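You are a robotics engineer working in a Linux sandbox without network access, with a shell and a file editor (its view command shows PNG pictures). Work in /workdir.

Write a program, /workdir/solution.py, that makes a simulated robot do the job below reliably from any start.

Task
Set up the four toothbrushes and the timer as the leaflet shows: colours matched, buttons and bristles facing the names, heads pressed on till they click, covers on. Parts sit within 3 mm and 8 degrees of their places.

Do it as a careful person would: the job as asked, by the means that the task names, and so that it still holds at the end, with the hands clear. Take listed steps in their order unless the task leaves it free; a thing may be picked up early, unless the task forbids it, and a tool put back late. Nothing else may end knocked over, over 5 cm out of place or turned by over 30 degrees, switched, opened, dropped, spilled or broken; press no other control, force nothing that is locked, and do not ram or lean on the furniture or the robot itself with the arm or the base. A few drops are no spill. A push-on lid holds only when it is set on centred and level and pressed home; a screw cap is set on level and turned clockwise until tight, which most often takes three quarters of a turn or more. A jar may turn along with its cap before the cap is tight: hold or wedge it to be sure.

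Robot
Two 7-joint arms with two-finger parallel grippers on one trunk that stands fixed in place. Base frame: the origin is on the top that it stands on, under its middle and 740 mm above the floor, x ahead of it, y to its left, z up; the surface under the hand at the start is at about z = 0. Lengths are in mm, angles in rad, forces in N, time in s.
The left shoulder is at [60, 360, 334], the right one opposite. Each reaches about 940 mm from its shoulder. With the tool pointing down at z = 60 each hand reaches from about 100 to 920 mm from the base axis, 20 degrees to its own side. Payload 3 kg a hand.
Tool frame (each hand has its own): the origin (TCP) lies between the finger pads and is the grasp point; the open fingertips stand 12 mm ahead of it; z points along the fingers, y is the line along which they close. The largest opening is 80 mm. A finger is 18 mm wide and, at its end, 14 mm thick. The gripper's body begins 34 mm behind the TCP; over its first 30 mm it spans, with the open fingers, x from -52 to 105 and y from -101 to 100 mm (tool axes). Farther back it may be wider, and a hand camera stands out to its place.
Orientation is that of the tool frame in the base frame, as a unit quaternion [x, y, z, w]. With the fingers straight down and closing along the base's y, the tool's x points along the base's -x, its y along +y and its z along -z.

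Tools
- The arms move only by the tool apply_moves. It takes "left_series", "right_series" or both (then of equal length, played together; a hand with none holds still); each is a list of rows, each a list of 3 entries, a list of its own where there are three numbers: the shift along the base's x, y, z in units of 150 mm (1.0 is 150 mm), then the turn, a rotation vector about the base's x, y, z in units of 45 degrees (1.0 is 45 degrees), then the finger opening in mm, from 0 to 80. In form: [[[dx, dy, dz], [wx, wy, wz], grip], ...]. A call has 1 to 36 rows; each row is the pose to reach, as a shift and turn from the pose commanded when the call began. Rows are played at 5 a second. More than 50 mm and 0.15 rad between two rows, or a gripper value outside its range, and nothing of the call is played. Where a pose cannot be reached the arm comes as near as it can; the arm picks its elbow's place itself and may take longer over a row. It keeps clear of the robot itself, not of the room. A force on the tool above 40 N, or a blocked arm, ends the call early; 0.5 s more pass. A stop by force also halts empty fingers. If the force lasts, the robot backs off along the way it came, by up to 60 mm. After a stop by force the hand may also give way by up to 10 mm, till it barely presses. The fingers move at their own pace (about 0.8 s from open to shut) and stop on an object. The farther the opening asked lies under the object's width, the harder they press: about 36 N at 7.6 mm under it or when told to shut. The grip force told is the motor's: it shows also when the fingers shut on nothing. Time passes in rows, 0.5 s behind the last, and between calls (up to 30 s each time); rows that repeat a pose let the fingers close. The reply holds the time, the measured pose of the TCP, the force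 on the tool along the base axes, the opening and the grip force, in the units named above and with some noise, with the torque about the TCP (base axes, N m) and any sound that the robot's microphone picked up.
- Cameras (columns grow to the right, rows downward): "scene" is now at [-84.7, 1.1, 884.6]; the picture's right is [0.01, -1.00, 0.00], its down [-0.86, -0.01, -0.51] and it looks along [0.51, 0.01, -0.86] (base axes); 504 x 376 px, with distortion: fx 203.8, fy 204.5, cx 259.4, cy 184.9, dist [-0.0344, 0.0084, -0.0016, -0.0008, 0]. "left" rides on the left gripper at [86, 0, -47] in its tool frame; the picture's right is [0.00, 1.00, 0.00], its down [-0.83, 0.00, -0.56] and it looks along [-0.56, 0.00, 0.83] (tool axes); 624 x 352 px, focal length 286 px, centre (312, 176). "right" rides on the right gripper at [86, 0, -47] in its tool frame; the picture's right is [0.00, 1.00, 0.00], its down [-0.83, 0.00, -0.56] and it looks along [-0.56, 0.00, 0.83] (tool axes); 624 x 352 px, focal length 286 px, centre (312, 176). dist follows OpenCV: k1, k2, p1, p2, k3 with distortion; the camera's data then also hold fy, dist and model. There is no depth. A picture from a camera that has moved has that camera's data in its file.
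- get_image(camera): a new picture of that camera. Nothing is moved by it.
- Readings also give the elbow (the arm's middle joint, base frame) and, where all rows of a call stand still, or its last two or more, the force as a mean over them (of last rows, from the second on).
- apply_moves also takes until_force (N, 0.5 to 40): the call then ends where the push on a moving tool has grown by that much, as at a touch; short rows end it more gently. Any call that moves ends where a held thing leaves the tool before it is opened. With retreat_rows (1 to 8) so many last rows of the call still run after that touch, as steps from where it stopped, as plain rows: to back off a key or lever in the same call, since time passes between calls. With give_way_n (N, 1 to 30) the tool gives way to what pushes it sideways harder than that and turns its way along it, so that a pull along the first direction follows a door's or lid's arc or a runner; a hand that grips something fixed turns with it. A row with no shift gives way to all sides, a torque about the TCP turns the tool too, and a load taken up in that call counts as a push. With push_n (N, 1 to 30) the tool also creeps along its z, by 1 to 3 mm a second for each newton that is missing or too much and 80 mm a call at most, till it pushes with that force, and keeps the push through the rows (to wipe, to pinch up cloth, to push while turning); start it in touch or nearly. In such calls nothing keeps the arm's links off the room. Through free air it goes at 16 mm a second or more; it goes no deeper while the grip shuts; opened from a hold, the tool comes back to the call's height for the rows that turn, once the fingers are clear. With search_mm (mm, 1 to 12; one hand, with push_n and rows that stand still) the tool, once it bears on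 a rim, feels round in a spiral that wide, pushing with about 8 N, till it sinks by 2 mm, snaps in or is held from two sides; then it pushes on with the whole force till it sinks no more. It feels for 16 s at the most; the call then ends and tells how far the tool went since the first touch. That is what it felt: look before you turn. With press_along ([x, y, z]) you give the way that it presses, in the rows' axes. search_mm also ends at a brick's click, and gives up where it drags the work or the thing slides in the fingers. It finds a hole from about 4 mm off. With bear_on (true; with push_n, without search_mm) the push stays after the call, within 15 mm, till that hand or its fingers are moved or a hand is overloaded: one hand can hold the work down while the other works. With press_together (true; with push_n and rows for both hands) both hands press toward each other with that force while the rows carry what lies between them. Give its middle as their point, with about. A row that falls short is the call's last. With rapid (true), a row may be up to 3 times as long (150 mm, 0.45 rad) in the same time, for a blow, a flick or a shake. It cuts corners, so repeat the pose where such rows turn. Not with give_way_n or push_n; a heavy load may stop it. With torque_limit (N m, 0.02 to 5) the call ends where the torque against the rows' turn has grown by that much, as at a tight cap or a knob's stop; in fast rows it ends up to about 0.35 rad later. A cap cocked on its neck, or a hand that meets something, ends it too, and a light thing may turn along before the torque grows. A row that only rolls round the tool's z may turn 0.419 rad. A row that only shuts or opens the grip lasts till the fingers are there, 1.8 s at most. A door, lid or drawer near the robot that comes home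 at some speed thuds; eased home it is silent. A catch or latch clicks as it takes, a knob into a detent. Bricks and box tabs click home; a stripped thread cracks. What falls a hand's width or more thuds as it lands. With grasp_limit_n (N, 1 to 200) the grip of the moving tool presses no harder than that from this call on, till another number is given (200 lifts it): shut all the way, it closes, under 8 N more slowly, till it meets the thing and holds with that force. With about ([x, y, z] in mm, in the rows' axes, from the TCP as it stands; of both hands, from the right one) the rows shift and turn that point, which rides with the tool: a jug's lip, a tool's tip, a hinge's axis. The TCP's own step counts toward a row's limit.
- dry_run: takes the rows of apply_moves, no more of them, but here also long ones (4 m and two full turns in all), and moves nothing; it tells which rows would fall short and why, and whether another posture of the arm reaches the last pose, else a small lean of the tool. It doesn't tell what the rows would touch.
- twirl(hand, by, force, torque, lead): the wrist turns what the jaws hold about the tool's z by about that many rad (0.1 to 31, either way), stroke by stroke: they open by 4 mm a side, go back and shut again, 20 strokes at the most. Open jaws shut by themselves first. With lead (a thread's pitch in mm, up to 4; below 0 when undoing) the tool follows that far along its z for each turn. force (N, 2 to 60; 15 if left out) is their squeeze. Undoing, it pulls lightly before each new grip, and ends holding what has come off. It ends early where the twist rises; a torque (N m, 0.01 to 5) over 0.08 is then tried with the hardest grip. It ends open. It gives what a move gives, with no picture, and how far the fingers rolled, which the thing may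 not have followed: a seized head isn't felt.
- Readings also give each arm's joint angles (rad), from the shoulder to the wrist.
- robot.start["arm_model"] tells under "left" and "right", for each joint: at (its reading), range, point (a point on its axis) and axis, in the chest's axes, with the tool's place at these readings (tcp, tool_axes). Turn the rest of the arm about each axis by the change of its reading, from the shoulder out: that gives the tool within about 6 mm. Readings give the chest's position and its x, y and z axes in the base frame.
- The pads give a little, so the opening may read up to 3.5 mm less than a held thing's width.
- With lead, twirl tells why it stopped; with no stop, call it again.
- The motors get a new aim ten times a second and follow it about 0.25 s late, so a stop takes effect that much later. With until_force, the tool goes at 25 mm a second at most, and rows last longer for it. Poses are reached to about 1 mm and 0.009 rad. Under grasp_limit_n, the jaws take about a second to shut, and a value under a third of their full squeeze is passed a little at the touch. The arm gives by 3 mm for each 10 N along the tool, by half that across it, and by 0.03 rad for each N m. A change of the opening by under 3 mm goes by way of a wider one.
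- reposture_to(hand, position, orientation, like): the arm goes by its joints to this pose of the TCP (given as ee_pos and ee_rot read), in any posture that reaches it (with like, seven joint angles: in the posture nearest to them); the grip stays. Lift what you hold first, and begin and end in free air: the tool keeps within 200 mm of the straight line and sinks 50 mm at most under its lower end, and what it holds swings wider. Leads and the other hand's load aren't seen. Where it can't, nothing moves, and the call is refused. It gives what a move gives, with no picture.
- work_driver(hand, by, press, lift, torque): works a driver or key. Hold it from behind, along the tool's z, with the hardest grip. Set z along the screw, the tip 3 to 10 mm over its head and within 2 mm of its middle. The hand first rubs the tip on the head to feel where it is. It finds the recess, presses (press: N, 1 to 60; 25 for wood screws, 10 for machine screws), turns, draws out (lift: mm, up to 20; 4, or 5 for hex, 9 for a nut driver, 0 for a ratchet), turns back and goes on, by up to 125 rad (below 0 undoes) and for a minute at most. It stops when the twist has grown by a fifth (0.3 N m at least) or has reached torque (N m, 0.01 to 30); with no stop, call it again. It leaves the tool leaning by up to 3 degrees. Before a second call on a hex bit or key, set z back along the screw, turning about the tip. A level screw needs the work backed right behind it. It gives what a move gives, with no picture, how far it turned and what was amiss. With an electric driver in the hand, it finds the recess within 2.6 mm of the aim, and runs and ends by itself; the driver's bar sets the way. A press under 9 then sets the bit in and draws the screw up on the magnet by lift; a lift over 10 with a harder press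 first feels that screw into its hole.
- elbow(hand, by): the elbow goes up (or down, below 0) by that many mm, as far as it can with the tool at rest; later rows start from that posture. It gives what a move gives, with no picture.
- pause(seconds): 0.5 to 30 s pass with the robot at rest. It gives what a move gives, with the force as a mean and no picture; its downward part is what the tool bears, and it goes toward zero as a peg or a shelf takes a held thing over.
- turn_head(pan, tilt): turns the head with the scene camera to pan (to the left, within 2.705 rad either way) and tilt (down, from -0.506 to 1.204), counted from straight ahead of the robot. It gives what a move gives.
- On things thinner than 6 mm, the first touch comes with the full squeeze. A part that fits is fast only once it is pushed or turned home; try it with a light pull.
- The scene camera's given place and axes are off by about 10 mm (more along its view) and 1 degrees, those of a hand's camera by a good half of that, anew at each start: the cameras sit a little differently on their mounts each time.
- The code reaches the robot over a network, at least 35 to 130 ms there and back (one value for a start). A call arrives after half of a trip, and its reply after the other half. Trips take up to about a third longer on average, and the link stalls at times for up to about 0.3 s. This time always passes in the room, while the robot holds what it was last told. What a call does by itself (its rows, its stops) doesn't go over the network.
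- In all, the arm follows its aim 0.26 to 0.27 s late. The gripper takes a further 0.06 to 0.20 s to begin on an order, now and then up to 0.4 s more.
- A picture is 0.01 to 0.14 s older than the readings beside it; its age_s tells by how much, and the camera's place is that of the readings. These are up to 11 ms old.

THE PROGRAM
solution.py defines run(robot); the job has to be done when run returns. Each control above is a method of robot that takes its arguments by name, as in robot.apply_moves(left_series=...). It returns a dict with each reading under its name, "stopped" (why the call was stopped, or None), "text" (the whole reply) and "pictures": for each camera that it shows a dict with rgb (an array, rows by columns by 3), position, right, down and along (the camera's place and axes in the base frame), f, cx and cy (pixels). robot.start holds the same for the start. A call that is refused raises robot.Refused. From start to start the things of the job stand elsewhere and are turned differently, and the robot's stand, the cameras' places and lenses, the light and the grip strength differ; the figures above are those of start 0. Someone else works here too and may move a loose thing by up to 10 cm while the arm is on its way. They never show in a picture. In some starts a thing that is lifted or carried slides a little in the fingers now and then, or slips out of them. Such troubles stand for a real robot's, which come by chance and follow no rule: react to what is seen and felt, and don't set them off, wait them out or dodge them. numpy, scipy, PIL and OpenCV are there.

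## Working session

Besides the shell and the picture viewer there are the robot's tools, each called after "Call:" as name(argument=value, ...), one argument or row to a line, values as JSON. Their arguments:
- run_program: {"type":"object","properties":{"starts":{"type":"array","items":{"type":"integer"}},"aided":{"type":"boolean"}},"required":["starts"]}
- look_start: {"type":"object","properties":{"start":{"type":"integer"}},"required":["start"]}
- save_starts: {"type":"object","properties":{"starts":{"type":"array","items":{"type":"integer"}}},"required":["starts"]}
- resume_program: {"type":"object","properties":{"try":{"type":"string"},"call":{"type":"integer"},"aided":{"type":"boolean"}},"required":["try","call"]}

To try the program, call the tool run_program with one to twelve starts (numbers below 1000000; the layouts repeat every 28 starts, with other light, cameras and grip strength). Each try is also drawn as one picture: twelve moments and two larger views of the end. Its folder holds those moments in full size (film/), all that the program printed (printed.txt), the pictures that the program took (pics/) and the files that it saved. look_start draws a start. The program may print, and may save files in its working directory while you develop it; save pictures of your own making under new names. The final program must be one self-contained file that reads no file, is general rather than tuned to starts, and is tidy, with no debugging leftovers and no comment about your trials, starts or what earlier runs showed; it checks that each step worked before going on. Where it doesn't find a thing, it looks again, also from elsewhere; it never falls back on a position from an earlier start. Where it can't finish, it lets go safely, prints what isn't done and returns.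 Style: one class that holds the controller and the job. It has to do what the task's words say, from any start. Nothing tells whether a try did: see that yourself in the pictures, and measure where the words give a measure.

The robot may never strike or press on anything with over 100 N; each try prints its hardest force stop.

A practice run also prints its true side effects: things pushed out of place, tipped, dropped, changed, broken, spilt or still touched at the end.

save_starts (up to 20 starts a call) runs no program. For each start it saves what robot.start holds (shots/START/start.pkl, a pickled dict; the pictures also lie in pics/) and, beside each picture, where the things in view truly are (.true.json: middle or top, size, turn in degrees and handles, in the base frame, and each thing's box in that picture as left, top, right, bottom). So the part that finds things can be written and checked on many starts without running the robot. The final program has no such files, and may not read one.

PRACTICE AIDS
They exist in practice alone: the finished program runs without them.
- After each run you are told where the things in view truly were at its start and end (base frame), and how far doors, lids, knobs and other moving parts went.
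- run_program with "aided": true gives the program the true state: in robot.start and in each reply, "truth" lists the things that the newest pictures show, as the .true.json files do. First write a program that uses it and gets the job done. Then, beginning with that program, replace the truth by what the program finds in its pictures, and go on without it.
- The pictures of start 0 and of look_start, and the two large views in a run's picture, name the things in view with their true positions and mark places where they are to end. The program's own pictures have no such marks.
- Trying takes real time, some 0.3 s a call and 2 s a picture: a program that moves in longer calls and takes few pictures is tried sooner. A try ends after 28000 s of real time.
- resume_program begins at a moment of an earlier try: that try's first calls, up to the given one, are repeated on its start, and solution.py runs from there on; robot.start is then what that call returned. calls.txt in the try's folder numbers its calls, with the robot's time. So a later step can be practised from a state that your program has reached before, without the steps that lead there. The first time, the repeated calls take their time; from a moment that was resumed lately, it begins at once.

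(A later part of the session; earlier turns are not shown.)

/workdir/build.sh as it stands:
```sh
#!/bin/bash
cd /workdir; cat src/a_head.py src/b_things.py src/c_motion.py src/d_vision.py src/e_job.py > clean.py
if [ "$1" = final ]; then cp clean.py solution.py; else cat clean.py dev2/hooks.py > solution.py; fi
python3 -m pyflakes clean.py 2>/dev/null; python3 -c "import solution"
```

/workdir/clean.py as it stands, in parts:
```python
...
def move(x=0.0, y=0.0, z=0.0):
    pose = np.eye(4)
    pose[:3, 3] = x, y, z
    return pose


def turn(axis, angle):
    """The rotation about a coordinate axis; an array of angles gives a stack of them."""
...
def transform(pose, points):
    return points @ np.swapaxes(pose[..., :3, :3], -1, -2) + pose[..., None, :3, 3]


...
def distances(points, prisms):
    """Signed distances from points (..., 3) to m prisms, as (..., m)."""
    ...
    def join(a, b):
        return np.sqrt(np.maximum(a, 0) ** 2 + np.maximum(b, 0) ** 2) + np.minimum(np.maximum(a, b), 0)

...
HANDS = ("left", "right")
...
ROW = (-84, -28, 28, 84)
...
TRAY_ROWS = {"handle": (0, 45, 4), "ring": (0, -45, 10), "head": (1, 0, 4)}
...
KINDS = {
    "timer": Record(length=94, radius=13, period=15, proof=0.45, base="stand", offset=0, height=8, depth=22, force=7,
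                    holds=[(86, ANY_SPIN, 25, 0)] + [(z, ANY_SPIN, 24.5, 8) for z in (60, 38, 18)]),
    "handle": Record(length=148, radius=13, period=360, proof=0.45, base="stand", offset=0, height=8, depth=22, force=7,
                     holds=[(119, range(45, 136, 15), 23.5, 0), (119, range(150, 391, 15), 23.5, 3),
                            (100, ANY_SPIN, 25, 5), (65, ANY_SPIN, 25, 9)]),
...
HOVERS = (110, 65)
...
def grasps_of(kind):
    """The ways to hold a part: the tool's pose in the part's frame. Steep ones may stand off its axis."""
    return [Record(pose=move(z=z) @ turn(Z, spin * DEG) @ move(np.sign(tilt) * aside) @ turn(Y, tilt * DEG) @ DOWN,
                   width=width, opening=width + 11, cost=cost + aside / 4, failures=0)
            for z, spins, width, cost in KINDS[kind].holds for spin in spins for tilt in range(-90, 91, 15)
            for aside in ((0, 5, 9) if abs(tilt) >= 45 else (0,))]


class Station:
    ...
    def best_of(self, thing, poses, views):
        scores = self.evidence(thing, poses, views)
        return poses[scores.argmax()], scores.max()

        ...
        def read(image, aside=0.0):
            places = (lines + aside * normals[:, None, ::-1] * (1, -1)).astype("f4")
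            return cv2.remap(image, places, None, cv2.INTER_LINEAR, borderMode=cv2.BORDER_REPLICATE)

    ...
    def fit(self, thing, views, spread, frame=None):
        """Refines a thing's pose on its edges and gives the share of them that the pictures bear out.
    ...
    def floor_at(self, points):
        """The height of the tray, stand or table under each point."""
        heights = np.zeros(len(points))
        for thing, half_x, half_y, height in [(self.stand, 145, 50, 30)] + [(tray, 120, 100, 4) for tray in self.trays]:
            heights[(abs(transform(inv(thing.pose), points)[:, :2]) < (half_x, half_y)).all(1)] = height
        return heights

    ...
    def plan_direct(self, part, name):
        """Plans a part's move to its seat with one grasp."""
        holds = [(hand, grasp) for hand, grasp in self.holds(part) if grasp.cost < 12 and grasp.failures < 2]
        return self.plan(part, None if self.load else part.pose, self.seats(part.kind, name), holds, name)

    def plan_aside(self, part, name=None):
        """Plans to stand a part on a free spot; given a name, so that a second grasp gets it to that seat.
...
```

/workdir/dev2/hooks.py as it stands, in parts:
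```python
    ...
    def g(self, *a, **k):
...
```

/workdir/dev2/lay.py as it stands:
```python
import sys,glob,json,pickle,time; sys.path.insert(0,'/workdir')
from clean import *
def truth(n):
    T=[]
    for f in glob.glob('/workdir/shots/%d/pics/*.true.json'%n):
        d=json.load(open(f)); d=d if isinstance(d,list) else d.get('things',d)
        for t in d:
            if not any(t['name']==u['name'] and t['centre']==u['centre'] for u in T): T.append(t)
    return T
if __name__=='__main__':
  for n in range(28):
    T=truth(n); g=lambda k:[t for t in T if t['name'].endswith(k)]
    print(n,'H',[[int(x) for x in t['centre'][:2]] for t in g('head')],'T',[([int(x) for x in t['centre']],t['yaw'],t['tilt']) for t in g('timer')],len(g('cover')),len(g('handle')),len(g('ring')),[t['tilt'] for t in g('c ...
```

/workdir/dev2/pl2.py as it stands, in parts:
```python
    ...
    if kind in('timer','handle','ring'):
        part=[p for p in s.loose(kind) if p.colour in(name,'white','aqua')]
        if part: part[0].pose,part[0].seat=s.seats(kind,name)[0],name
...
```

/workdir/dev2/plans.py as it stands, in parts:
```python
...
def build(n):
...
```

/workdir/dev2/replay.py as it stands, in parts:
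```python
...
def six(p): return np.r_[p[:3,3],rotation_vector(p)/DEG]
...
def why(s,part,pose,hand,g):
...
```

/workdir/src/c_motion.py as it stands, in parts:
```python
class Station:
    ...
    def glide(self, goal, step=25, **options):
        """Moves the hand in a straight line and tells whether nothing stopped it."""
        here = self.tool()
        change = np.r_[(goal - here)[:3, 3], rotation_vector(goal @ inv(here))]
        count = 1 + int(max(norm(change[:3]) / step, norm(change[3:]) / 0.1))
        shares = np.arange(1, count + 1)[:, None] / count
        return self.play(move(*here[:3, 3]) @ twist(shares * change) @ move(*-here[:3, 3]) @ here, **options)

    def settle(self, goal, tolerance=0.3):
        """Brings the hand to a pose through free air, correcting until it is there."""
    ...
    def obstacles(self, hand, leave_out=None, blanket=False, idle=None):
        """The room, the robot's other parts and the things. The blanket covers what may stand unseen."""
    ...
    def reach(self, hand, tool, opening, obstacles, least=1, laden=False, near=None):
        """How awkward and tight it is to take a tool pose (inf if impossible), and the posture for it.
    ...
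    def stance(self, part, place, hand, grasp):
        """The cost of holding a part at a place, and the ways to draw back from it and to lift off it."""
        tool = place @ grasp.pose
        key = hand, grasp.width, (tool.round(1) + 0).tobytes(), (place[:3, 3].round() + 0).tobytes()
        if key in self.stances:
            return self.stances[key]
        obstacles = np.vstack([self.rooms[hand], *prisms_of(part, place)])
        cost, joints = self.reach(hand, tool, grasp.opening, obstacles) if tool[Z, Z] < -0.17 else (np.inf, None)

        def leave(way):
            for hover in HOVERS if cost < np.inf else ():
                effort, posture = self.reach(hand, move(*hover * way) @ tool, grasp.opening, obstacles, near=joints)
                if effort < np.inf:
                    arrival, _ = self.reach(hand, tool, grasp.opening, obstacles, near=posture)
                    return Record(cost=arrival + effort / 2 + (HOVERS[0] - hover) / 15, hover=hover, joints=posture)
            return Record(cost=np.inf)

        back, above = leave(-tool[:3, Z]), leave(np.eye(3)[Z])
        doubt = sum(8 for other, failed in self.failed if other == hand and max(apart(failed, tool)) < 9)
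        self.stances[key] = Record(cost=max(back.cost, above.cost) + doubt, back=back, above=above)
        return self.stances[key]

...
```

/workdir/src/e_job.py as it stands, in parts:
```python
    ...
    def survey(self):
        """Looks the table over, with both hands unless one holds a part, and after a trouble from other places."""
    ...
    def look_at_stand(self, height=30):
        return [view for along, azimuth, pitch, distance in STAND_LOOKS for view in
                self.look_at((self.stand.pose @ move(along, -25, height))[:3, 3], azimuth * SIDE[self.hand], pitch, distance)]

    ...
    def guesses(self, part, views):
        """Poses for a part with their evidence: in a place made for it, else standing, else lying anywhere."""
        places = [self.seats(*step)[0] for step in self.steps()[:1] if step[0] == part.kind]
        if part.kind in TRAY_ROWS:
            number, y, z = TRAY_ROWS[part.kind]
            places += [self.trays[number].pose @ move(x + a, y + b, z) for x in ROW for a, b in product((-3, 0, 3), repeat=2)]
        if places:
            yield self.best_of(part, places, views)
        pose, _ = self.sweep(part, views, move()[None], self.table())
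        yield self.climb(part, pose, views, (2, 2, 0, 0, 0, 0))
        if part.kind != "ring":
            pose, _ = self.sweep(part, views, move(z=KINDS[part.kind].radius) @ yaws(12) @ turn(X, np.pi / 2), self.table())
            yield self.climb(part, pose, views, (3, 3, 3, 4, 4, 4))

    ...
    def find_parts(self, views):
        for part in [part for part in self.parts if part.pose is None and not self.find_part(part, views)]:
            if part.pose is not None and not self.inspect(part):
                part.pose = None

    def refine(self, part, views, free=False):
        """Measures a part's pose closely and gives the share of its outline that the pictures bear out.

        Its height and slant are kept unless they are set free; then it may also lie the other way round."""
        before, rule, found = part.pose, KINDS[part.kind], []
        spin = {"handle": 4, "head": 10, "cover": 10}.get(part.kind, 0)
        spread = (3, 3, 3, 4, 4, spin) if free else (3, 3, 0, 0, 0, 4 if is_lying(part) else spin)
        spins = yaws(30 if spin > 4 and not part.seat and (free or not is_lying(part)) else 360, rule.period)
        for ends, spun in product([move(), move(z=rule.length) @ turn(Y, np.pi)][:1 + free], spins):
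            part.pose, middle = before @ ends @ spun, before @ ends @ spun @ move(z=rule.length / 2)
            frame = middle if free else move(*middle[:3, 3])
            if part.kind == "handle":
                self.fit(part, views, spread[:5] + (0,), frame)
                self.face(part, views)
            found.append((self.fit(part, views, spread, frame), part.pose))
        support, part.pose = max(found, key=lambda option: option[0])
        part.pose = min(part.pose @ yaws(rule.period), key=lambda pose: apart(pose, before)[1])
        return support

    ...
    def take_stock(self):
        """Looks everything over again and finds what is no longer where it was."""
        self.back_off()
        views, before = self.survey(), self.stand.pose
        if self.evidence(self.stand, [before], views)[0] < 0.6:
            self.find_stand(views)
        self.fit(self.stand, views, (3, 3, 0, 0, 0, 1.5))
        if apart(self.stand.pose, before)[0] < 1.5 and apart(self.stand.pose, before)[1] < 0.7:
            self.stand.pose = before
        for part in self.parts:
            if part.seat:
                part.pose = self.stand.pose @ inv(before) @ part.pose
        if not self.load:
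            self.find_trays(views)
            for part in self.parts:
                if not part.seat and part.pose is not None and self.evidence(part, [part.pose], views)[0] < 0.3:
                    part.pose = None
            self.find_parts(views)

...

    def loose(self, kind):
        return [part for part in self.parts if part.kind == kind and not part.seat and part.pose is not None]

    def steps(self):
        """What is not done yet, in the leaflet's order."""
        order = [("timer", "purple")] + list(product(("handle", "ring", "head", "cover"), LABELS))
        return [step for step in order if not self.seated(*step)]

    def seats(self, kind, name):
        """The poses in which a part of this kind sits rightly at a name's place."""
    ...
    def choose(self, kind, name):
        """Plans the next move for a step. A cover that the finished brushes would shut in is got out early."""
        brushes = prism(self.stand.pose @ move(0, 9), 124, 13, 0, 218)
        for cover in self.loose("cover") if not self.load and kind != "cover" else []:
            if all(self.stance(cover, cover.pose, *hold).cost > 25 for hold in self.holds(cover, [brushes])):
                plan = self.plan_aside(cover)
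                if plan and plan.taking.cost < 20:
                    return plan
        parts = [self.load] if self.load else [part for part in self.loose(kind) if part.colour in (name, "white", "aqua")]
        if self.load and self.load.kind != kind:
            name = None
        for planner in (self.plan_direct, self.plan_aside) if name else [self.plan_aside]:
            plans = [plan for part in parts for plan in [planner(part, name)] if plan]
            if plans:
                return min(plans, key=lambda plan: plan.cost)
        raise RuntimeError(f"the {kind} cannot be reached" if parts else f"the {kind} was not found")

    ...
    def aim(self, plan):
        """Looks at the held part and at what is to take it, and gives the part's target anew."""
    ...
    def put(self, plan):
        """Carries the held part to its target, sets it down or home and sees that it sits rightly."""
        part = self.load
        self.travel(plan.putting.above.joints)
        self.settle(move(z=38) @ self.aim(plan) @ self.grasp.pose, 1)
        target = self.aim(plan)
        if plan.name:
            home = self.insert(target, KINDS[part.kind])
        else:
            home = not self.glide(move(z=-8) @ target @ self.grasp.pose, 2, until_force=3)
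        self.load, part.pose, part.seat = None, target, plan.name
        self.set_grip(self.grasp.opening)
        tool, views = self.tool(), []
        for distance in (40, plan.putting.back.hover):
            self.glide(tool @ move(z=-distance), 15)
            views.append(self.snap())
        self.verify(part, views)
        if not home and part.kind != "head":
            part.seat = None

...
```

```bash
cd /workdir; python3 - <<'E'
p='src/c_motion.py'; s=open(p).read()
old=s[s.index("        def leave(way):"):s.index("        back, above = leave(")]
new='''        def leave(way):
            for hover, near in product(HOVERS, (joints, None)) if cost < np.inf else ():
                effort, posture = self.reach(hand, move(*hover * way) @ tool, grasp.opening, obstacles, near=near)
                if effort < np.inf:
                    effort = effort / 2 + self.reach(hand, tool, grasp.opening, obstacles, near=posture)[0]
                if effort < np.inf:
                    return Record(cost=effort + (HOVERS[0] - hover) / 15, hover=hover, joints=posture)
            return Record(cost=np.inf)

'''
s=s.replace(old,new)
open(p,'w').write(s)
p='src/e_job.py'; s=open(p).read()
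s=s.replace('''        views, before = self.survey(), self.stand.pose
''','''        views, before = self.survey(), self.stand.pose
''')
s=s.replace('''                    part.pose = None
            self.find_parts(views)
''','''                    part.pose = None
            self.find_on_seat()
            self.find_parts(views)
''')
s=s.replace('''        places = [self.seats(*step)[0] for step in self.steps()[:1] if step[0] == part.kind]
        if part.kind in TRAY_ROWS:
            number, y, z = TRAY_ROWS[part.kind]
            places += [self.trays[number].pose @ move(x + a, y + b, z) for x in ROW for a, b in product((-3, 0, 3), repeat=2)]
        if places:
            yield self.best_of(part, places, views)
''','''        if part.kind in TRAY_ROWS:
            number, y, z = TRAY_ROWS[part.kind]
            yield self.best_of(part, [self.trays[number].pose @ move(x + a, y + b, z)
                                      for x, a, b in product(ROW, (-3, 0, 3), (-3, 0, 3))], views)
''')
s=s.replace('''in a place made for it, else''','''in its place on a tray, else''')
s=s.replace('''    def refine(self, part, views, free=False):''','''    def find_on_seat(self):
        """Sees whether a missing part has fallen onto the seat that is next. It counts as loose there."""
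        for kind, name in self.steps()[:1]:
            for part in [part for part in self.candidates(kind, name) if part.pose is None][:1]:
                part.pose, views = self.seats(kind, name)[0], self.look_at_stand(KINDS[kind].height)
                self.fit(part, views, (1, 1, 4, 0, 0, 0))
                if self.refine(part, views) < KINDS[kind].proof:
                    part.pose = None

    def refine(self, part, views, free=False):''')
s=s.replace('''    def loose(self, kind):
        return [part for part in self.parts if part.kind == kind and not part.seat and part.pose is not None]
''','''    def candidates(self, kind, name):
        """The parts that could still take a name's seat."""
        return [part for part in self.parts if part.kind == kind and not part.seat and part.colour in (name, "white", "aqua")]
''')
s=s.replace('''        for cover in self.loose("cover") if not self.load and kind != "cover" else []:
            if all(''','''        for cover in self.candidates("cover", name) if not self.load and kind != "cover" else []:
            if cover.pose is not None and all(''')
s=s.replace('''[part for part in self.loose(kind) if part.colour in (name, "white", "aqua")]''','''[part for part in self.candidates(kind, name) if part.pose is not None]''')
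s=s.replace('''        self.settle(move(z=38) @ self.aim(plan) @ self.grasp.pose, 1)
''','''        near = move(z=38) @ self.aim(plan) @ self.grasp.pose
        if not self.glide(near, 5, until_force=8):
            raise RuntimeError(f"the {part.kind} met something above its place")
        self.settle(near, 1)
''')
open(p,'w').write(s)
E
sed -i "s/s.loose(kind) if p.colour in(name,'white','aqua')/s.candidates(kind,name) if p.pose is not None/" dev2/plans.py dev2/pl2.py; ./build.sh; grep -n "loose(" src/*; grep -n "DROP\|slip" runs/022_start265/log.txt runs/022_start353/log.txt | cut -c1-150
```

```text
runs/022_start265/log.txt:66:DROP handle:pink over [ 292.7 -107.7  165. ]
runs/022_start265/log.txt:67:  #200 slip 0.0, 2.45, -0.002, 1.941, 0.002] | right_elbow: [-214.3, -361.3, 514.3] | chest position: [-0.0, 0.1, 334.0] 
runs/022_start265/log.txt:68:!! advance a part slipped out of the fingers
runs/022_start265/log.txt:124:DROP ring:pink low [322.3 160.4  48.4]
runs/022_start265/log.txt:125:  #457 slip  0.0, 2.452, 0.0, 1.937, -0.003] | right_elbow: [-214.0, -358.0, 513.2] | chest position: [-0.0, 0.1, 334.0]
runs/022_start265/log.txt:126:!! advance a part slipped out of the fingers
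runs/022_start265/log.txt:228:DROP cover:aqua over [345.  -88.6 248.4]
runs/022_start265/log.txt:230:  #883 slip .014, 2.709, -0.024, 0.756, -2.66] | right_elbow: [31.8, -383.1, 656.4] | chest position: [-0.0, 0.1, 334.0]
runs/022_start265/log.txt:231:!! advance a part slipped out of the fingers
runs/022_start353/log.txt:40:DROP timer:purple lift [ 499.8 -305.2  197.3]
runs/022_start353/log.txt:41:  #97 slip 0.04, 2.567, 0.005, 0.667, 1.691] | right_elbow: [111.8, -352.0, 656.7] | chest position: [-0.0, -0.0, 334.1] 
runs/022_start353/log.txt:42:!! advance a part slipped out of the fingers
runs/022_start353/log.txt:143:DROP ring:green lift [314.2 419.4 132.6]
runs/022_start353/log.txt:144:  #522 slip .002, 2.45, 0.002, 1.941, 0.002] | right_elbow: [-216.1, -361.1, 511.1] | chest position: [-0.0, -0.0, 334.1
runs/022_start353/log.txt:145:!! advance a part slipped out of the fingers
runs/022_start353/log.txt:192:DROP head:white over [252.5 -81.8 243. ]
runs/022_start353/log.txt:193:  #740 slip  0.002, 2.84, 0.007, 0.834, -2.597] | right_elbow: [9.5, -430.7, 646.6] | chest position: [-0.0, -0.0, 334.1
runs/022_start353/log.txt:194:!! advance a part slipped out of the fingers
runs/022_start353/log.txt:271:  #1116 slip  0.0, 1.0]] | head pan, tilt: [0.066, 1.105] | heard: thud, thud | stops so far: 5, the hardest at 43 N | s
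runs/022_start353/log.txt:272:!! advance a part slipped out of the fingers
```

```bash
cd /workdir; grep -n "refine cover" runs/022_start295/log.txt | tail -3 | cut -c1-170;  grep -n "refine cover" runs/022_start443/log.txt | tail -3 | cut -c1-170; cat > dev2/pl3.py <<'E'
from plans import *
n=int(sys.argv[1]); kind=sys.argv[2]; s=build(n); print('stand',six(s.stand.pose),'tray',six(s.trays[1].pose))
for k,name in s.steps():
    if k==kind: break
    part=s.candidates(k,name)[0]; part.pose,part.seat=s.seats(k,name)[0],name
rng=np.random.default_rng(1); part=s.candidates(kind,name)[0]; L=KINDS[kind].length
for t in range(int(sys.argv[3])):
    part.pose=None
    while True:
        c=np.array([rng.uniform(200,560),rng.uniform(-450,450),KINDS[kind].radius])
        pose=move(*c)@move(z=s.floor_at(c[None])[0])@turn(Z,rng.uniform(0,7))@turn(X,np.pi/2)@turn(Z,rng.integers(4)*np.pi/2)@move(z=-L/2)
        ob=s.obstacles('left')[9:]
        if distances(transform(pose,np.linspace((0,0,0),(0,0,L),5)),ob).min()>KINDS[kind].radius-1: break
    part.pose=pose; t0=time.time(); out=[]
    others=[p for p in s.parts if p.kind==kind and p is not part]
    for k in range(3):
        plan=s.plan_direct(part,name) or s.plan_aside(part,name)
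        if not plan:
            out.append('FAIL '+' / '.join(','.join('%s:%d'%x for x in Counter(why(s,part,part.pose,h,g) for g in grasps_of(kind) if (part.pose@g.pose)[Z,Z]<-.6).most_common(4)) for h in HANDS)); break
        out.append('%s%.0f%s'%(plan.hand[0],plan.cost,'' if plan.name else '>')); part.pose=plan.target
        if plan.name: break
    print(c[:2].round(),*out,'%.0fs'%(time.time()-t0),flush=True)
E
cd dev2; timeout 400 python3 pl3.py 15 cover 10 > /tmp/1 2>&1 & timeout 400 python3 pl3.py 23 cover 10 > /tmp/2 2>&1; wait; cat /tmp/1 /tmp/2 | cut -c1-230
```

```text
243:  #923 p170 refine cover:aqua T sup 0.59 [222.8 -439.8 0.0 0.0 0.0 73.1] moved 0.2 TRUE d[-0.2  0.2  0. ] yaw 72.0
244:  #926 p171 refine cover:aqua T sup 0.61 [222.9 -439.9 0.0 0.0 0.0 72.5] moved 0.1 TRUE d[-0.1  0.1  0. ] yaw 72.0
251:  #957 p176 refine cover:aqua T sup 0.73 [202.4 -113.9 186.0 0.0 0.0 64.6] moved 0.6 TRUE d[-0.6  0.1  0. ] yaw 64.0
262:  #1104 p197 refine cover:aqua T sup 0.67 [248.7 -360.2 0.0 0.0 0.0 -55.2] moved 0.2 TRUE d[-0.3 -0.2  0. ] yaw 125.0
263:  #1110 p198 refine cover:aqua T sup 0.64 [248.5 -360.2 0.0 0.0 0.0 -54.9] moved 0.2 TRUE d[-0.5 -0.2  0. ] yaw 125.0
270:  #1144 p203 refine cover:aqua T sup 0.69 [333.5 46.8 186.0 0.0 0.0 -84.9] moved 1.2 TRUE d[-0.5 -0.2 -0. ] yaw 95.0
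stand [ 221.  -60.    0.   -0.   -0. -116.] tray [ 355.47 -381.99    0.      0.      0.    -89.  ]
[384. 405.] l15 0s
[312. -69.] FAIL timer0:30,handle0:13,table0:5 / timer0:24,noik0:24 1s
[347.  45.] FAIL handle0:42,table0:6 / handle0:42,table0:6 1s
[ 394. -153.] l24 1s
[ 273. -214.] FAIL handle0:36,table0:8,head0:4 / noik0:36,handle0:6,noik1:4,table0:2 1s
[461.  37.] FAIL leaflet0:48 / leaflet0:48 1s
[258. 423.] FAIL table0:24,base0:14,noik1:8,wall0:2 / noik0:48 1s
[ 530. -414.] r19 0s
[222. 127.] l24> l27 6s
[ 413. -216.] l19 1s
stand [322. 101.   0.   0.   0. -85.] tray [ 355. -185.    0.    0.    0.  -90.]
[ 394. -153.] FAIL tray0:44,table0:4 / tray0:24,noik0:24 1s
[309. -42.] FAIL handle0:24,head0:10,tray0:6,stand0:4 / handle0:24,head0:10,tray0:6,stand0:4 1s
[301. -13.] FAIL handle0:41,ring0:6,tray0:1 / handle0:41,ring0:6,tray0:1 1s
[461.  37.] r10> r19 10s
[424. 249.] l18> l25 4s
[ 530. -414.] r20 0s
[222. 127.] l16 0s
[384. 228.] l15 0s
[495. 165.] l21> l16 5s
[ 489. -278.] r28 0s
```

Call:
run_program(
  starts=[1033,1034,1035,1014,1029,1021,1019,1023,1025,1031],
)

```text
start 1033: the program ran to its end; ended at 1114 s after 860 calls; force stops 0; side effects: none; picture: runs/023_start1033/film.png
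truly, at the start (base frame, mm): stone toothbrush stand middle [318.0, 11.0, 15.0], turned 166.0 degrees; blue toothbrush handle middle [400.0, 207.0, 78.0], turned -90.0 degrees; blue marker ring middle [310.0, 263.0, 14.0], turned -90.0 degrees; bristle cover middle [291.0, -551.0, 15.0], turned 23.0 degrees; pink toothbrush handle middle [400.0, 319.0, 78.0], turned -90.0 degrees; pink marker ring middle [310.0, 151.0, 14.0], turned -90.0 degrees; bristle cover middle [433.0, -456.0, 19.0], turned 54.0 degrees; green toothbrush handle middle [400.0, 151.0, 78.0], turned -90.0 degrees; green marker ring middle [310.0, 319.0, 14.0], turned -90.0 degrees; bristle cover middle [420.0, -284.0, 19.0], turned 159.0 degrees; orange toothbrush handle middle [400.0, 263.0, 78.0], turned -90.0 degrees; orange marker ring middle [310.0, 207.0, 14.0], turned -90.0 degrees; bristle cover middle [504.0, -353.0, 15.0], turned -52.0 degrees; sand timer middle [229.0, -221.0, 47.0], turned -129.0 degrees; brush head middle [355.0, -301.0, 44.0], turned -90.0 degrees; brush head middle [355.0, -357.0, 44.0], turned -90.0 degrees
truly, at the end (base frame, mm): stone toothbrush stand middle [318.0, 11.0, 15.0], turned 166.0 degrees; blue toothbrush handle middle [424.0, -26.0, 82.0], turned 166.0 degrees; blue marker ring middle [424.0, -25.0, 130.0], turned 76.0 degrees; bristle cover middle [370.0, -9.0, 201.0], turned -14.0 degrees; pink toothbrush handle middle [369.0, -13.0, 82.0], turned 165.0 degrees; pink marker ring middle [369.0, -13.0, 130.0], turned -106.0 degrees; bristle cover middle [206.0, 31.0, 201.0], turned 165.0 degrees; green toothbrush handle middle [261.0, 15.0, 82.0], turned 167.0 degrees; green marker ring middle [261.0, 14.0, 130.0], turned -103.0 degrees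; bristle cover middle [263.0, 18.0, 201.0], turned 166.0 degrees; orange toothbrush handle middle [207.0, 28.0, 82.0], turned 164.0 degrees; orange marker ring middle [206.0, 29.0, 130.0], turned -120.0 degrees; bristle cover middle [425.0, -23.0, 201.0], turned -14.0 degrees; sand timer middle [316.0, 1.0, 55.0], turned -114.0 degrees; brush head middle [262.0, 17.0, 174.0], turned 166.0 degrees; brush head middle [207.0, 30.0, 174.0], turned 165.0 degrees
real 1542

start 1034: the program ran to its end; ended at 1115 s after 872 calls; force stops 0; side effects: none; picture: runs/023_start1034/film.png
truly, at the start (base frame, mm): stone toothbrush stand middle [230.0, 110.0, 15.0], turned 15.0 degrees; blue toothbrush handle middle [413.0, 422.0, 78.0], turned -87.0 degrees; bristle cover middle [426.0, 15.0, 15.0], turned -19.0 degrees; pink toothbrush handle middle [408.0, 534.0, 78.0], turned -87.0 degrees; bristle cover middle [303.0, -353.0, 15.0], turned -1.0 degrees; green toothbrush handle middle [416.0, 366.0, 78.0], turned -87.0 degrees; bristle cover middle [507.0, -270.0, 15.0], turned 3.0 degrees; orange toothbrush handle middle [410.0, 478.0, 78.0], turned -87.0 degrees; bristle cover middle [235.0, -297.0, 15.0], turned -37.0 degrees; sand timer middle [239.0, -72.0, 47.0], turned -4.0 degrees; brush head middle [372.0, -96.0, 44.0], turned -92.0 degrees; brush head middle [370.0, -152.0, 44.0], turned -92.0 degrees; brush head middle [368.0, -208.0, 44.0], turned -92.0 degrees; brush head middle [366.0, -264.0, 44.0], turned -92.0 degrees; toothbrush leaflet middle [629.0, 102.0, 133.0], turned -89.0 degrees; handle tray middle [367.0, 448.0, 10.0], turned -87.0 degrees
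truly, at the end (base frame, mm): stone toothbrush stand middle [230.0, 110.0, 15.0], turned 15.0 degrees; blue toothbrush handle middle [119.0, 91.0, 82.0], turned 16.0 degrees; blue marker ring middle [119.0, 91.0, 130.0], turned 180.0 degrees; bristle cover middle [119.0, 88.0, 201.0], turned 14.0 degrees; pink toothbrush handle middle [173.0, 106.0, 82.0], turned 15.0 degrees; pink marker ring middle [173.0, 106.0, 130.0], turned -104.0 degrees; bristle cover middle [282.0, 131.0, 201.0], turned -166.0 degrees; green toothbrush handle middle [281.0, 134.0, 82.0], turned 14.0 degrees; green marker ring middle [281.0, 134.0, 130.0], turned 179.0 degrees; bristle cover middle [174.0, 103.0, 201.0], turned 15.0 degrees; orange toothbrush handle middle [335.0, 148.0, 82.0], turned 14.0 degrees; orange marker ring middle [335.0, 149.0, 130.0], turned -136.0 degrees; bristle cover middle [337.0, 146.0, 201.0], turned 15.0 degrees; sand timer middle [227.0, 120.0, 55.0], turned 10.0 degrees; brush head middle [119.0, 89.0, 174.0], turned 15.0 degrees; brush head middle [174.0, 104.0, 174.0], turned 15.0 degrees
real 1580

start 1035: the program ran to its end; ended at 1133 s after 827 calls; force stops 0; side effects: none; picture: runs/023_start1035/film.png
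truly, at the start (base frame, mm): stone toothbrush stand middle [328.0, -7.0, 15.0], turned -101.0 degrees; blue toothbrush handle middle [397.0, 264.0, 78.0], turned -92.0 degrees; bristle cover middle [219.0, -109.0, 15.0], turned 161.0 degrees; pink toothbrush handle middle [401.0, 376.0, 78.0], turned -92.0 degrees; bristle cover middle [271.0, -357.0, 19.0], turned 16.0 degrees; green toothbrush handle middle [395.0, 209.0, 78.0], turned -92.0 degrees; bristle cover middle [432.0, -187.0, 15.0], turned 45.0 degrees; orange toothbrush handle middle [399.0, 320.0, 78.0], turned -92.0 degrees; bristle cover middle [253.0, -501.0, 15.0], turned 23.0 degrees; sand timer middle [402.0, -296.0, 51.0], turned 165.0 degrees; brush head middle [355.0, -251.0, 44.0], turned -90.0 degrees; brush head middle [355.0, -307.0, 44.0], turned -90.0 degrees; brush head middle [355.0, -363.0, 44.0], turned -90.0 degrees; brush head middle [355.0, -419.0, 44.0], turned -90.0 degrees; toothbrush leaflet middle [608.0, 72.0, 133.0], turned -90.0 degrees; handle tray middle [353.0, 294.0, 10.0], turned -92.0 degrees
truly, at the end (base frame, mm): stone toothbrush stand middle [328.0, -7.0, 15.0], turned -101.0 degrees; blue toothbrush handle middle [360.0, 101.0, 82.0], turned -101.0 degrees; blue marker ring middle [360.0, 101.0, 130.0], turned -116.0 degrees; bristle cover middle [357.0, 101.0, 201.0], turned 79.0 degrees; pink toothbrush handle middle [349.0, 46.0, 82.0], turned -101.0 degrees; pink marker ring middle [349.0, 46.0, 130.0], turned -116.0 degrees; bristle cover middle [313.0, -119.0, 201.0], turned 79.0 degrees; green toothbrush handle middle [327.0, -64.0, 82.0], turned -101.0 degrees; green marker ring middle [327.0, -64.0, 130.0], turned -116.0 degrees; bristle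 cover middle [346.0, 47.0, 201.0], turned 79.0 degrees; orange toothbrush handle middle [316.0, -119.0, 82.0], turned -101.0 degrees; orange marker ring middle [316.0, -119.0, 130.0], turned 49.0 degrees; bristle cover middle [324.0, -63.0, 201.0], turned 79.0 degrees; sand timer middle [338.0, -10.0, 55.0], turned -161.0 degrees; brush head middle [358.0, 101.0, 174.0], turned -101.0 degrees; brush head middle [325.0, -64.0, 174.0], turned -101.0 degrees
truly, parts that move: baby oil bottle flip lid turns from 0 (shut) to 150 (open) degrees: -0 at the start, -0 to -0 on the way, -0 at the end
real 1530

start 1014: the program ran to its end; ended at 1220 s after 961 calls; force stops 0; side effects: none; picture: runs/023_start1014/film.png
truly, at the start (base frame, mm): stone toothbrush stand middle [244.0, -26.0, 15.0], turned -138.0 degrees; blue toothbrush handle middle [400.0, 257.0, 78.0], turned -90.0 degrees; bristle cover middle [218.0, -202.0, 15.0], turned -164.0 degrees; pink toothbrush handle middle [400.0, 369.0, 78.0], turned -90.0 degrees; bristle cover middle [202.0, -337.0, 15.0], turned -120.0 degrees; green toothbrush handle middle [400.0, 201.0, 78.0], turned -90.0 degrees; bristle cover middle [408.0, -435.0, 19.0], turned 22.0 degrees; orange toothbrush handle middle [400.0, 313.0, 78.0], turned -90.0 degrees; bristle cover middle [503.0, -268.0, 15.0], turned -31.0 degrees; sand timer middle [228.0, -289.0, 47.0], turned 53.0 degrees; brush head middle [368.0, -259.0, 44.0], turned -89.0 degrees; brush head middle [369.0, -315.0, 44.0], turned -89.0 degrees; brush head middle [370.0, -371.0, 44.0], turned -89.0 degrees; brush head middle [372.0, -427.0, 44.0], turned -89.0 degrees; toothbrush leaflet middle [603.0, 16.0, 133.0], turned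 -84.0 degrees; baby oil bottle flip lid middle [675.0, 545.0, 147.0], turned to -0.0 degrees (shut 0.0, open 150.0)
truly, at the end (base frame, mm): stone toothbrush stand middle [244.0, -26.0, 15.0], turned -138.0 degrees; blue toothbrush handle middle [333.0, 41.0, 82.0], turned -140.0 degrees; blue marker ring middle [333.0, 42.0, 130.0], turned -120.0 degrees; bristle cover middle [207.0, -69.0, 201.0], turned -138.0 degrees; pink toothbrush handle middle [293.0, 3.0, 82.0], turned -138.0 degrees; pink marker ring middle [292.0, 3.0, 130.0], turned -138.0 degrees; bristle cover middle [165.0, -106.0, 201.0], turned 42.0 degrees; green toothbrush handle middle [209.0, -72.0, 82.0], turned -137.0 degrees; green marker ring middle [209.0, -71.0, 130.0], turned -108.0 degrees; bristle cover middle [332.0, 44.0, 201.0], turned -138.0 degrees; orange toothbrush handle middle [167.0, -108.0, 82.0], turned -139.0 degrees; orange marker ring middle [167.0, -108.0, 130.0], turned -93.0 degrees; bristle cover middle [291.0, 6.0, 201.0], turned 42.0 degrees; sand timer middle [251.0, -33.0, 55.0], turned 125.0 degrees; brush head middle [332.0, 43.0, 174.0], turned -138.0 degrees; brush head middle [208.0, -70.0, 174.0], turned -138.0 degrees
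truly, parts that move: baby oil bottle flip lid turns from 0 (shut) to 150 (open) degrees: -0 at the start, -0 to -0 on the way, -0 at the end
Trouble: the cover is not where it was seen
real 1575

start 1029: the program ran to its end; ended at 1826 s after 1332 calls; force stops 0; side effects: none; picture: runs/023_start1029/film.png
truly, at the start (base frame, mm): stone toothbrush stand middle [345.0, 84.0, 15.0], turned -99.0 degrees; blue toothbrush handle middle [392.0, 361.0, 78.0], turned -89.0 degrees; bristle cover middle [512.0, -228.0, 15.0], turned 117.0 degrees; pink toothbrush handle middle [390.0, 473.0, 78.0], turned -89.0 degrees; bristle cover middle [244.0, 153.0, 15.0], turned 155.0 degrees; green toothbrush handle middle [393.0, 305.0, 78.0], turned -89.0 degrees; bristle cover middle [387.0, -292.0, 19.0], turned 134.0 degrees; orange toothbrush handle middle [391.0, 417.0, 78.0], turned -89.0 degrees; bristle cover middle [447.0, -384.0, 15.0], turned 21.0 degrees; sand timer middle [200.0, -188.0, 47.0], turned -44.0 degrees; brush head middle [360.0, -147.0, 44.0], turned -94.0 degrees; brush head middle [356.0, -202.0, 44.0], turned -94.0 degrees; brush head middle [353.0, -258.0, 44.0], turned -94.0 degrees; brush head middle [349.0, -314.0, 44.0], turned -94.0 degrees; toothbrush leaflet middle [612.0, 64.0, 133.0], turned -90.0 degrees; handle tray middle [347.0, 388.0, 10.0], turned -89.0 degrees
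truly, at the end (base frame, mm): stone toothbrush stand middle [345.0, 84.0, 15.0], turned -99.0 degrees; blue toothbrush handle middle [374.0, 193.0, 82.0], turned -100.0 degrees; blue marker ring middle [374.0, 193.0, 130.0], turned -175.0 degrees; bristle cover middle [362.0, 139.0, 201.0], turned 80.0 degrees; pink toothbrush handle middle [365.0, 138.0, 82.0], turned -100.0 degrees; pink marker ring middle [365.0, 137.0, 130.0], turned -100.0 degrees; bristle cover middle [288.0, 172.0, 10.0], turned -15.0 degrees; green toothbrush handle middle [346.0, 28.0, 82.0], turned -99.0 degrees; green marker ring middle [346.0, 28.0, 130.0], turned -113.0 degrees; bristle cover middle [343.0, 28.0, 201.0], turned 81.0 degrees; orange toothbrush handle middle [337.0, -28.0, 82.0], turned -99.0 degrees; orange marker ring middle [337.0, -28.0, 130.0], turned -100.0 degrees; bristle cover middle [371.0, 194.0, 201.0], turned 81.0 degrees; sand timer middle [355.0, 83.0, 55.0], turned -8.0 degrees; brush head middle [372.0, 193.0, 174.0], turned -99.0 degrees; brush head middle [363.0, 138.0, 174.0], turned -100.0 degrees
Trouble: a part slipped out of the fingers
Trouble: the cover is not where it was seen
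Trouble: the cover cannot be reached
Trouble: the cover cannot be reached
Trouble: the cover cannot be reached
Trouble: the cover cannot be reached
Trouble: the cover cannot be reached
Trouble: the cover cannot be reached
Trouble: the cover cannot be reached
Trouble: the cover cannot be reached
Trouble: the cover cannot be reached
Trouble: the cover cannot be reached
Not done: the cover at the orange place
real 2022

start 1021: the program ran to its end; ended at 1460 s after 1159 calls; force stops 0; side effects: none; picture: runs/023_start1021/film.png
truly, at the start (base frame, mm): stone toothbrush stand middle [236.0, -114.0, 15.0], turned -163.0 degrees; blue toothbrush handle middle [404.0, 227.0, 78.0], turned -82.0 degrees; bristle cover middle [441.0, -208.0, 15.0], turned 103.0 degrees; pink toothbrush handle middle [390.0, 338.0, 78.0], turned -82.0 degrees; bristle cover middle [222.0, -355.0, 15.0], turned 104.0 degrees; green toothbrush handle middle [412.0, 172.0, 78.0], turned -82.0 degrees; bristle cover middle [390.0, -394.0, 19.0], turned 95.0 degrees; orange toothbrush handle middle [397.0, 283.0, 78.0], turned -82.0 degrees; bristle cover middle [507.0, -382.0, 15.0], turned 153.0 degrees; sand timer middle [298.0, -551.0, 47.0], turned 70.0 degrees; brush head middle [355.0, -301.0, 44.0], turned -90.0 degrees; brush head middle [355.0, -357.0, 44.0], turned -90.0 degrees; brush head middle [355.0, -413.0, 44.0], turned -90.0 degrees; brush head middle [355.0, -469.0, 44.0], turned -90.0 degrees; toothbrush leaflet middle [610.0, -45.0, 133.0], turned -85.0 degrees; handle tray middle [356.0, 249.0, 10.0], turned -82.0 degrees
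truly, at the end (base frame, mm): stone toothbrush stand middle [236.0, -114.0, 15.0], turned -163.0 degrees; blue toothbrush handle middle [346.0, -92.0, 82.0], turned -164.0 degrees; blue marker ring middle [345.0, -92.0, 130.0], turned -129.0 degrees; bristle cover middle [346.0, -89.0, 201.0], turned -164.0 degrees; pink toothbrush handle middle [293.0, -108.0, 82.0], turned -164.0 degrees; pink marker ring middle [292.0, -108.0, 130.0], turned -104.0 degrees; bristle cover middle [131.0, -153.0, 201.0], turned -163.0 degrees; green toothbrush handle middle [185.0, -140.0, 82.0], turned -164.0 degrees; green marker ring middle [185.0, -140.0, 130.0], turned -14.0 degrees; bristle cover middle [184.0, -137.0, 201.0], turned -163.0 degrees; orange toothbrush handle middle [132.0, -156.0, 82.0], turned -163.0 degrees; orange marker ring middle [131.0, -156.0, 130.0], turned 13.0 degrees; bristle cover middle [292.0, -105.0, 201.0], turned -163.0 degrees; sand timer middle [238.0, -124.0, 55.0], turned 161.0 degrees; brush head middle [292.0, -106.0, 174.0], turned -163.0 degrees; brush head middle [185.0, -138.0, 174.0], turned -164.0 degrees
truly, parts that move: baby oil bottle flip lid turns from 0 (shut) to 150 (open) degrees: -0 at the start, -0 to -0 on the way, -0 at the end
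real 1834

start 1019: the program ran to its end; ended at 1204 s after 930 calls; force stops 0; side effects: none; picture: runs/023_start1019/film.png
truly, at the start (base frame, mm): stone toothbrush stand middle [255.0, 134.0, 15.0], turned 180.0 degrees; blue toothbrush handle middle [412.0, 307.0, 78.0], turned -87.0 degrees; blue marker ring middle [319.0, 358.0, 14.0], turned -87.0 degrees; bristle cover middle [215.0, -72.0, 15.0], turned -130.0 degrees; pink toothbrush handle middle [406.0, 419.0, 78.0], turned -87.0 degrees; pink marker ring middle [325.0, 246.0, 14.0], turned -87.0 degrees; bristle cover middle [217.0, -347.0, 15.0], turned -25.0 degrees; green toothbrush handle middle [415.0, 252.0, 78.0], turned -87.0 degrees; green marker ring middle [316.0, 414.0, 14.0], turned -87.0 degrees; bristle cover middle [401.0, -256.0, 19.0], turned -46.0 degrees; orange toothbrush handle middle [409.0, 363.0, 78.0], turned -87.0 degrees; orange marker ring middle [322.0, 302.0, 14.0], turned -87.0 degrees; bristle cover middle [223.0, -207.0, 15.0], turned -40.0 degrees; sand timer middle [274.0, -184.0, 51.0], turned 114.0 degrees; brush head middle [355.0, -201.0, 44.0], turned -90.0 degrees; brush head middle [355.0, -257.0, 44.0], turned -90.0 degrees
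truly, at the end (base frame, mm): stone toothbrush stand middle [255.0, 134.0, 15.0], turned 180.0 degrees; blue toothbrush handle middle [368.0, 124.0, 82.0], turned 179.0 degrees; blue marker ring middle [367.0, 124.0, 130.0], turned -135.0 degrees; bristle cover middle [312.0, 128.0, 201.0], turned 179.0 degrees; pink toothbrush handle middle [311.0, 124.0, 82.0], turned 179.0 degrees; pink marker ring middle [311.0, 125.0, 130.0], turned -75.0 degrees; bristle cover middle [144.0, 128.0, 201.0], turned -1.0 degrees; green toothbrush handle middle [200.0, 124.0, 82.0], turned -179.0 degrees; green marker ring middle [200.0, 124.0, 130.0], turned 165.0 degrees; bristle cover middle [367.0, 128.0, 201.0], turned 0.0 degrees; orange toothbrush handle middle [143.0, 125.0, 82.0], turned 180.0 degrees; orange marker ring middle [143.0, 125.0, 130.0], turned -136.0 degrees; bristle cover middle [200.0, 128.0, 201.0], turned 180.0 degrees; sand timer middle [255.0, 125.0, 55.0], turned -67.0 degrees; brush head middle [368.0, 126.0, 174.0], turned -180.0 degrees; brush head middle [311.0, 127.0, 174.0], turned 179.0 degrees
real 1607

start 1023: the program ran to its end; ended at 2818 s after 2377 calls; force stops 0; side effects: none; picture: runs/023_start1023/film.png
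truly, at the start (base frame, mm): stone toothbrush stand middle [221.0, -60.0, 15.0], turned -116.0 degrees; blue toothbrush handle middle [408.0, 211.0, 78.0], turned -93.0 degrees; blue marker ring middle [321.0, 272.0, 14.0], turned -93.0 degrees; bristle cover middle [223.0, -440.0, 15.0], turned 72.0 degrees; pink toothbrush handle middle [414.0, 323.0, 78.0], turned -93.0 degrees; pink marker ring middle [315.0, 160.0, 14.0], turned -93.0 degrees; bristle cover middle [393.0, -101.0, 15.0], turned -175.0 degrees; green toothbrush handle middle [405.0, 155.0, 78.0], turned -93.0 degrees; green marker ring middle [324.0, 328.0, 14.0], turned -93.0 degrees; bristle cover middle [287.0, -371.0, 19.0], turned -133.0 degrees; orange toothbrush handle middle [411.0, 267.0, 78.0], turned -93.0 degrees; orange marker ring middle [318.0, 216.0, 14.0], turned -93.0 degrees; bristle cover middle [467.0, -368.0, 15.0], turned 109.0 degrees; sand timer middle [610.0, -348.0, 47.0], turned -46.0 degrees; brush head middle [354.0, -298.0, 44.0], turned -89.0 degrees; brush head middle [355.0, -354.0, 44.0], turned -89.0 degrees
truly, at the end (base frame, mm): stone toothbrush stand middle [221.0, -60.0, 15.0], turned -116.0 degrees; blue toothbrush handle middle [279.0, 37.0, 82.0], turned -115.0 degrees; blue marker ring middle [279.0, 37.0, 130.0], turned -115.0 degrees; bristle cover middle [320.0, -151.0, 15.0], turned 0.0 degrees; pink toothbrush handle middle [255.0, -14.0, 82.0], turned -117.0 degrees; pink marker ring middle [255.0, -14.0, 130.0], turned -117.0 degrees; bristle cover middle [276.0, 38.0, 201.0], turned -116.0 degrees; green toothbrush handle middle [206.0, -114.0, 82.0], turned -116.0 degrees; green marker ring middle [205.0, -114.0, 130.0], turned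 -26.0 degrees; bristle cover middle [203.0, -112.0, 201.0], turned -116.0 degrees; orange toothbrush handle middle [182.0, -165.0, 82.0], turned -120.0 degrees; orange marker ring middle [182.0, -165.0, 130.0], turned 44.0 degrees; bristle cover middle [253.0, -12.0, 201.0], turned -117.0 degrees; sand timer middle [230.0, -64.0, 55.0], turned 93.0 degrees; brush head middle [253.0, -13.0, 174.0], turned -117.0 degrees; brush head middle [180.0, -164.0, 174.0], turned -105.0 degrees
Trouble: the cover does not go in
Trouble: the cover does not go in
Trouble: the cover does not go in
Trouble: the cover does not go in
Trouble: the cover does not go in
Trouble: the cover does not go in
Trouble: the cover does not go in
Trouble: the cover does not go in
Trouble: the cover does not go in
Trouble: the cover does not go in
Trouble: the cover does not go in
Trouble: the cover does not go in
Not done: the cover at the orange place
real 4011

start 1025: the program ran to its end; ended at 1098 s after 876 calls; force stops 0; side effects: none; picture: runs/023_start1025/film.png
truly, at the start (base frame, mm): stone toothbrush stand middle [217.0, 24.0, 15.0], turned 113.0 degrees; blue toothbrush handle middle [399.0, 304.0, 78.0], turned -92.0 degrees; blue marker ring middle [311.0, 363.0, 14.0], turned -92.0 degrees; bristle cover middle [377.0, -456.0, 15.0], turned -84.0 degrees; pink toothbrush handle middle [403.0, 416.0, 78.0], turned -92.0 degrees; bristle cover middle [208.0, -308.0, 15.0], turned 117.0 degrees; green toothbrush handle middle [396.0, 248.0, 78.0], turned -92.0 degrees; green marker ring middle [313.0, 419.0, 14.0], turned -92.0 degrees; bristle cover middle [441.0, -83.0, 15.0], turned 136.0 degrees; orange toothbrush handle middle [401.0,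 360.0, 78.0], turned -92.0 degrees; orange marker ring middle [309.0, 307.0, 14.0], turned -92.0 degrees; bristle cover middle [438.0, -355.0, 19.0], turned 8.0 degrees; sand timer middle [500.0, -304.0, 47.0], turned 75.0 degrees; brush head middle [355.0, -201.0, 44.0], turned -90.0 degrees; brush head middle [355.0, -257.0, 44.0], turned -90.0 degrees; brush head middle [355.0, -313.0, 44.0], turned -90.0 degrees
truly, at the end (base frame, mm): stone toothbrush stand middle [217.0, 24.0, 15.0], turned 113.0 degrees; blue toothbrush handle middle [252.0, -83.0, 82.0], turned 113.0 degrees; blue marker ring middle [252.0, -83.0, 130.0], turned 8.0 degrees; bristle cover middle [255.0, -81.0, 201.0], turned -66.0 degrees; pink toothbrush handle middle [230.0, -32.0, 82.0], turned 113.0 degrees; pink marker ring middle [230.0, -32.0, 130.0], turned -141.0 degrees; bristle cover middle [167.0, 124.0, 201.0], turned 113.0 degrees; green toothbrush handle middle [186.0, 71.0, 82.0], turned 114.0 degrees; green marker ring middle [186.0, 71.0, 130.0], turned 173.0 degrees; bristle cover middle [232.0, -30.0, 201.0], turned 113.0 degrees; orange toothbrush handle middle [163.0, 123.0, 82.0], turned 113.0 degrees; bristle cover middle [189.0, 73.0, 201.0], turned 113.0 degrees; sand timer middle [208.0, 20.0, 55.0], turned 143.0 degrees; brush head middle [254.0, -82.0, 174.0], turned 113.0 degrees; brush head middle [232.0, -31.0, 174.0], turned 113.0 degrees; brush head middle [165.0, 124.0, 174.0], turned 113.0 degrees
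real 1533

start 1031: the program ran to its end; ended at 1139 s after 897 calls; force stops 0; side effects: none; picture: runs/023_start1031/film.png
truly, at the start (base frame, mm): stone toothbrush stand middle [322.0, 101.0, 15.0], turned -85.0 degrees; blue toothbrush handle middle [403.0, 405.0, 78.0], turned -88.0 degrees; bristle cover middle [249.0, -360.0, 15.0], turned 125.0 degrees; pink toothbrush handle middle [399.0, 517.0, 78.0], turned -88.0 degrees; bristle cover middle [413.0, 119.0, 15.0], turned 21.0 degrees; green toothbrush handle middle [404.0, 349.0, 78.0], turned -88.0 degrees; bristle cover middle [207.0, -42.0, 15.0], turned 98.0 degrees; orange toothbrush handle middle [401.0, 461.0, 78.0], turned -88.0 degrees; bristle cover middle [228.0, -309.0, 15.0], turned 129.0 degrees; sand timer middle [424.0, 39.0, 47.0], turned -120.0 degrees; brush head middle [355.0, -101.0, 44.0], turned -90.0 degrees; brush head middle [355.0, -157.0, 44.0], turned -90.0 degrees; brush head middle [355.0, -213.0, 44.0], turned -90.0 degrees; brush head middle [355.0, -269.0, 44.0], turned -90.0 degrees; toothbrush leaflet middle [628.0, 145.0, 133.0], turned -89.0 degrees; handle tray middle [357.0, 432.0, 10.0], turned -88.0 degrees
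truly, at the end (base frame, mm): stone toothbrush stand middle [322.0, 101.0, 15.0], turned -85.0 degrees; blue toothbrush handle middle [324.0, 214.0, 82.0], turned -85.0 degrees; blue marker ring middle [324.0, 214.0, 130.0], turned -131.0 degrees; bristle cover middle [338.0, -9.0, 201.0], turned -85.0 degrees; pink toothbrush handle middle [328.0, 158.0, 82.0], turned -86.0 degrees; pink marker ring middle [328.0, 157.0, 130.0], turned -116.0 degrees; bristle cover middle [325.0, 158.0, 201.0], turned -85.0 degrees; green toothbrush handle middle [337.0, 46.0, 82.0], turned -85.0 degrees; green marker ring middle [337.0, 47.0, 130.0], turned 169.0 degrees; bristle cover middle [320.0, 213.0, 201.0], turned 95.0 degrees; orange toothbrush handle middle [341.0, -9.0, 82.0], turned -85.0 degrees; orange marker ring middle [342.0, -9.0, 130.0], turned 20.0 degrees; bristle cover middle [334.0, 47.0, 201.0], turned 94.0 degrees; sand timer middle [332.0, 103.0, 55.0], turned -116.0 degrees; brush head middle [339.0, -9.0, 174.0], turned -85.0 degrees; brush head middle [321.0, 214.0, 174.0], turned -85.0 degrees
real 1489
```

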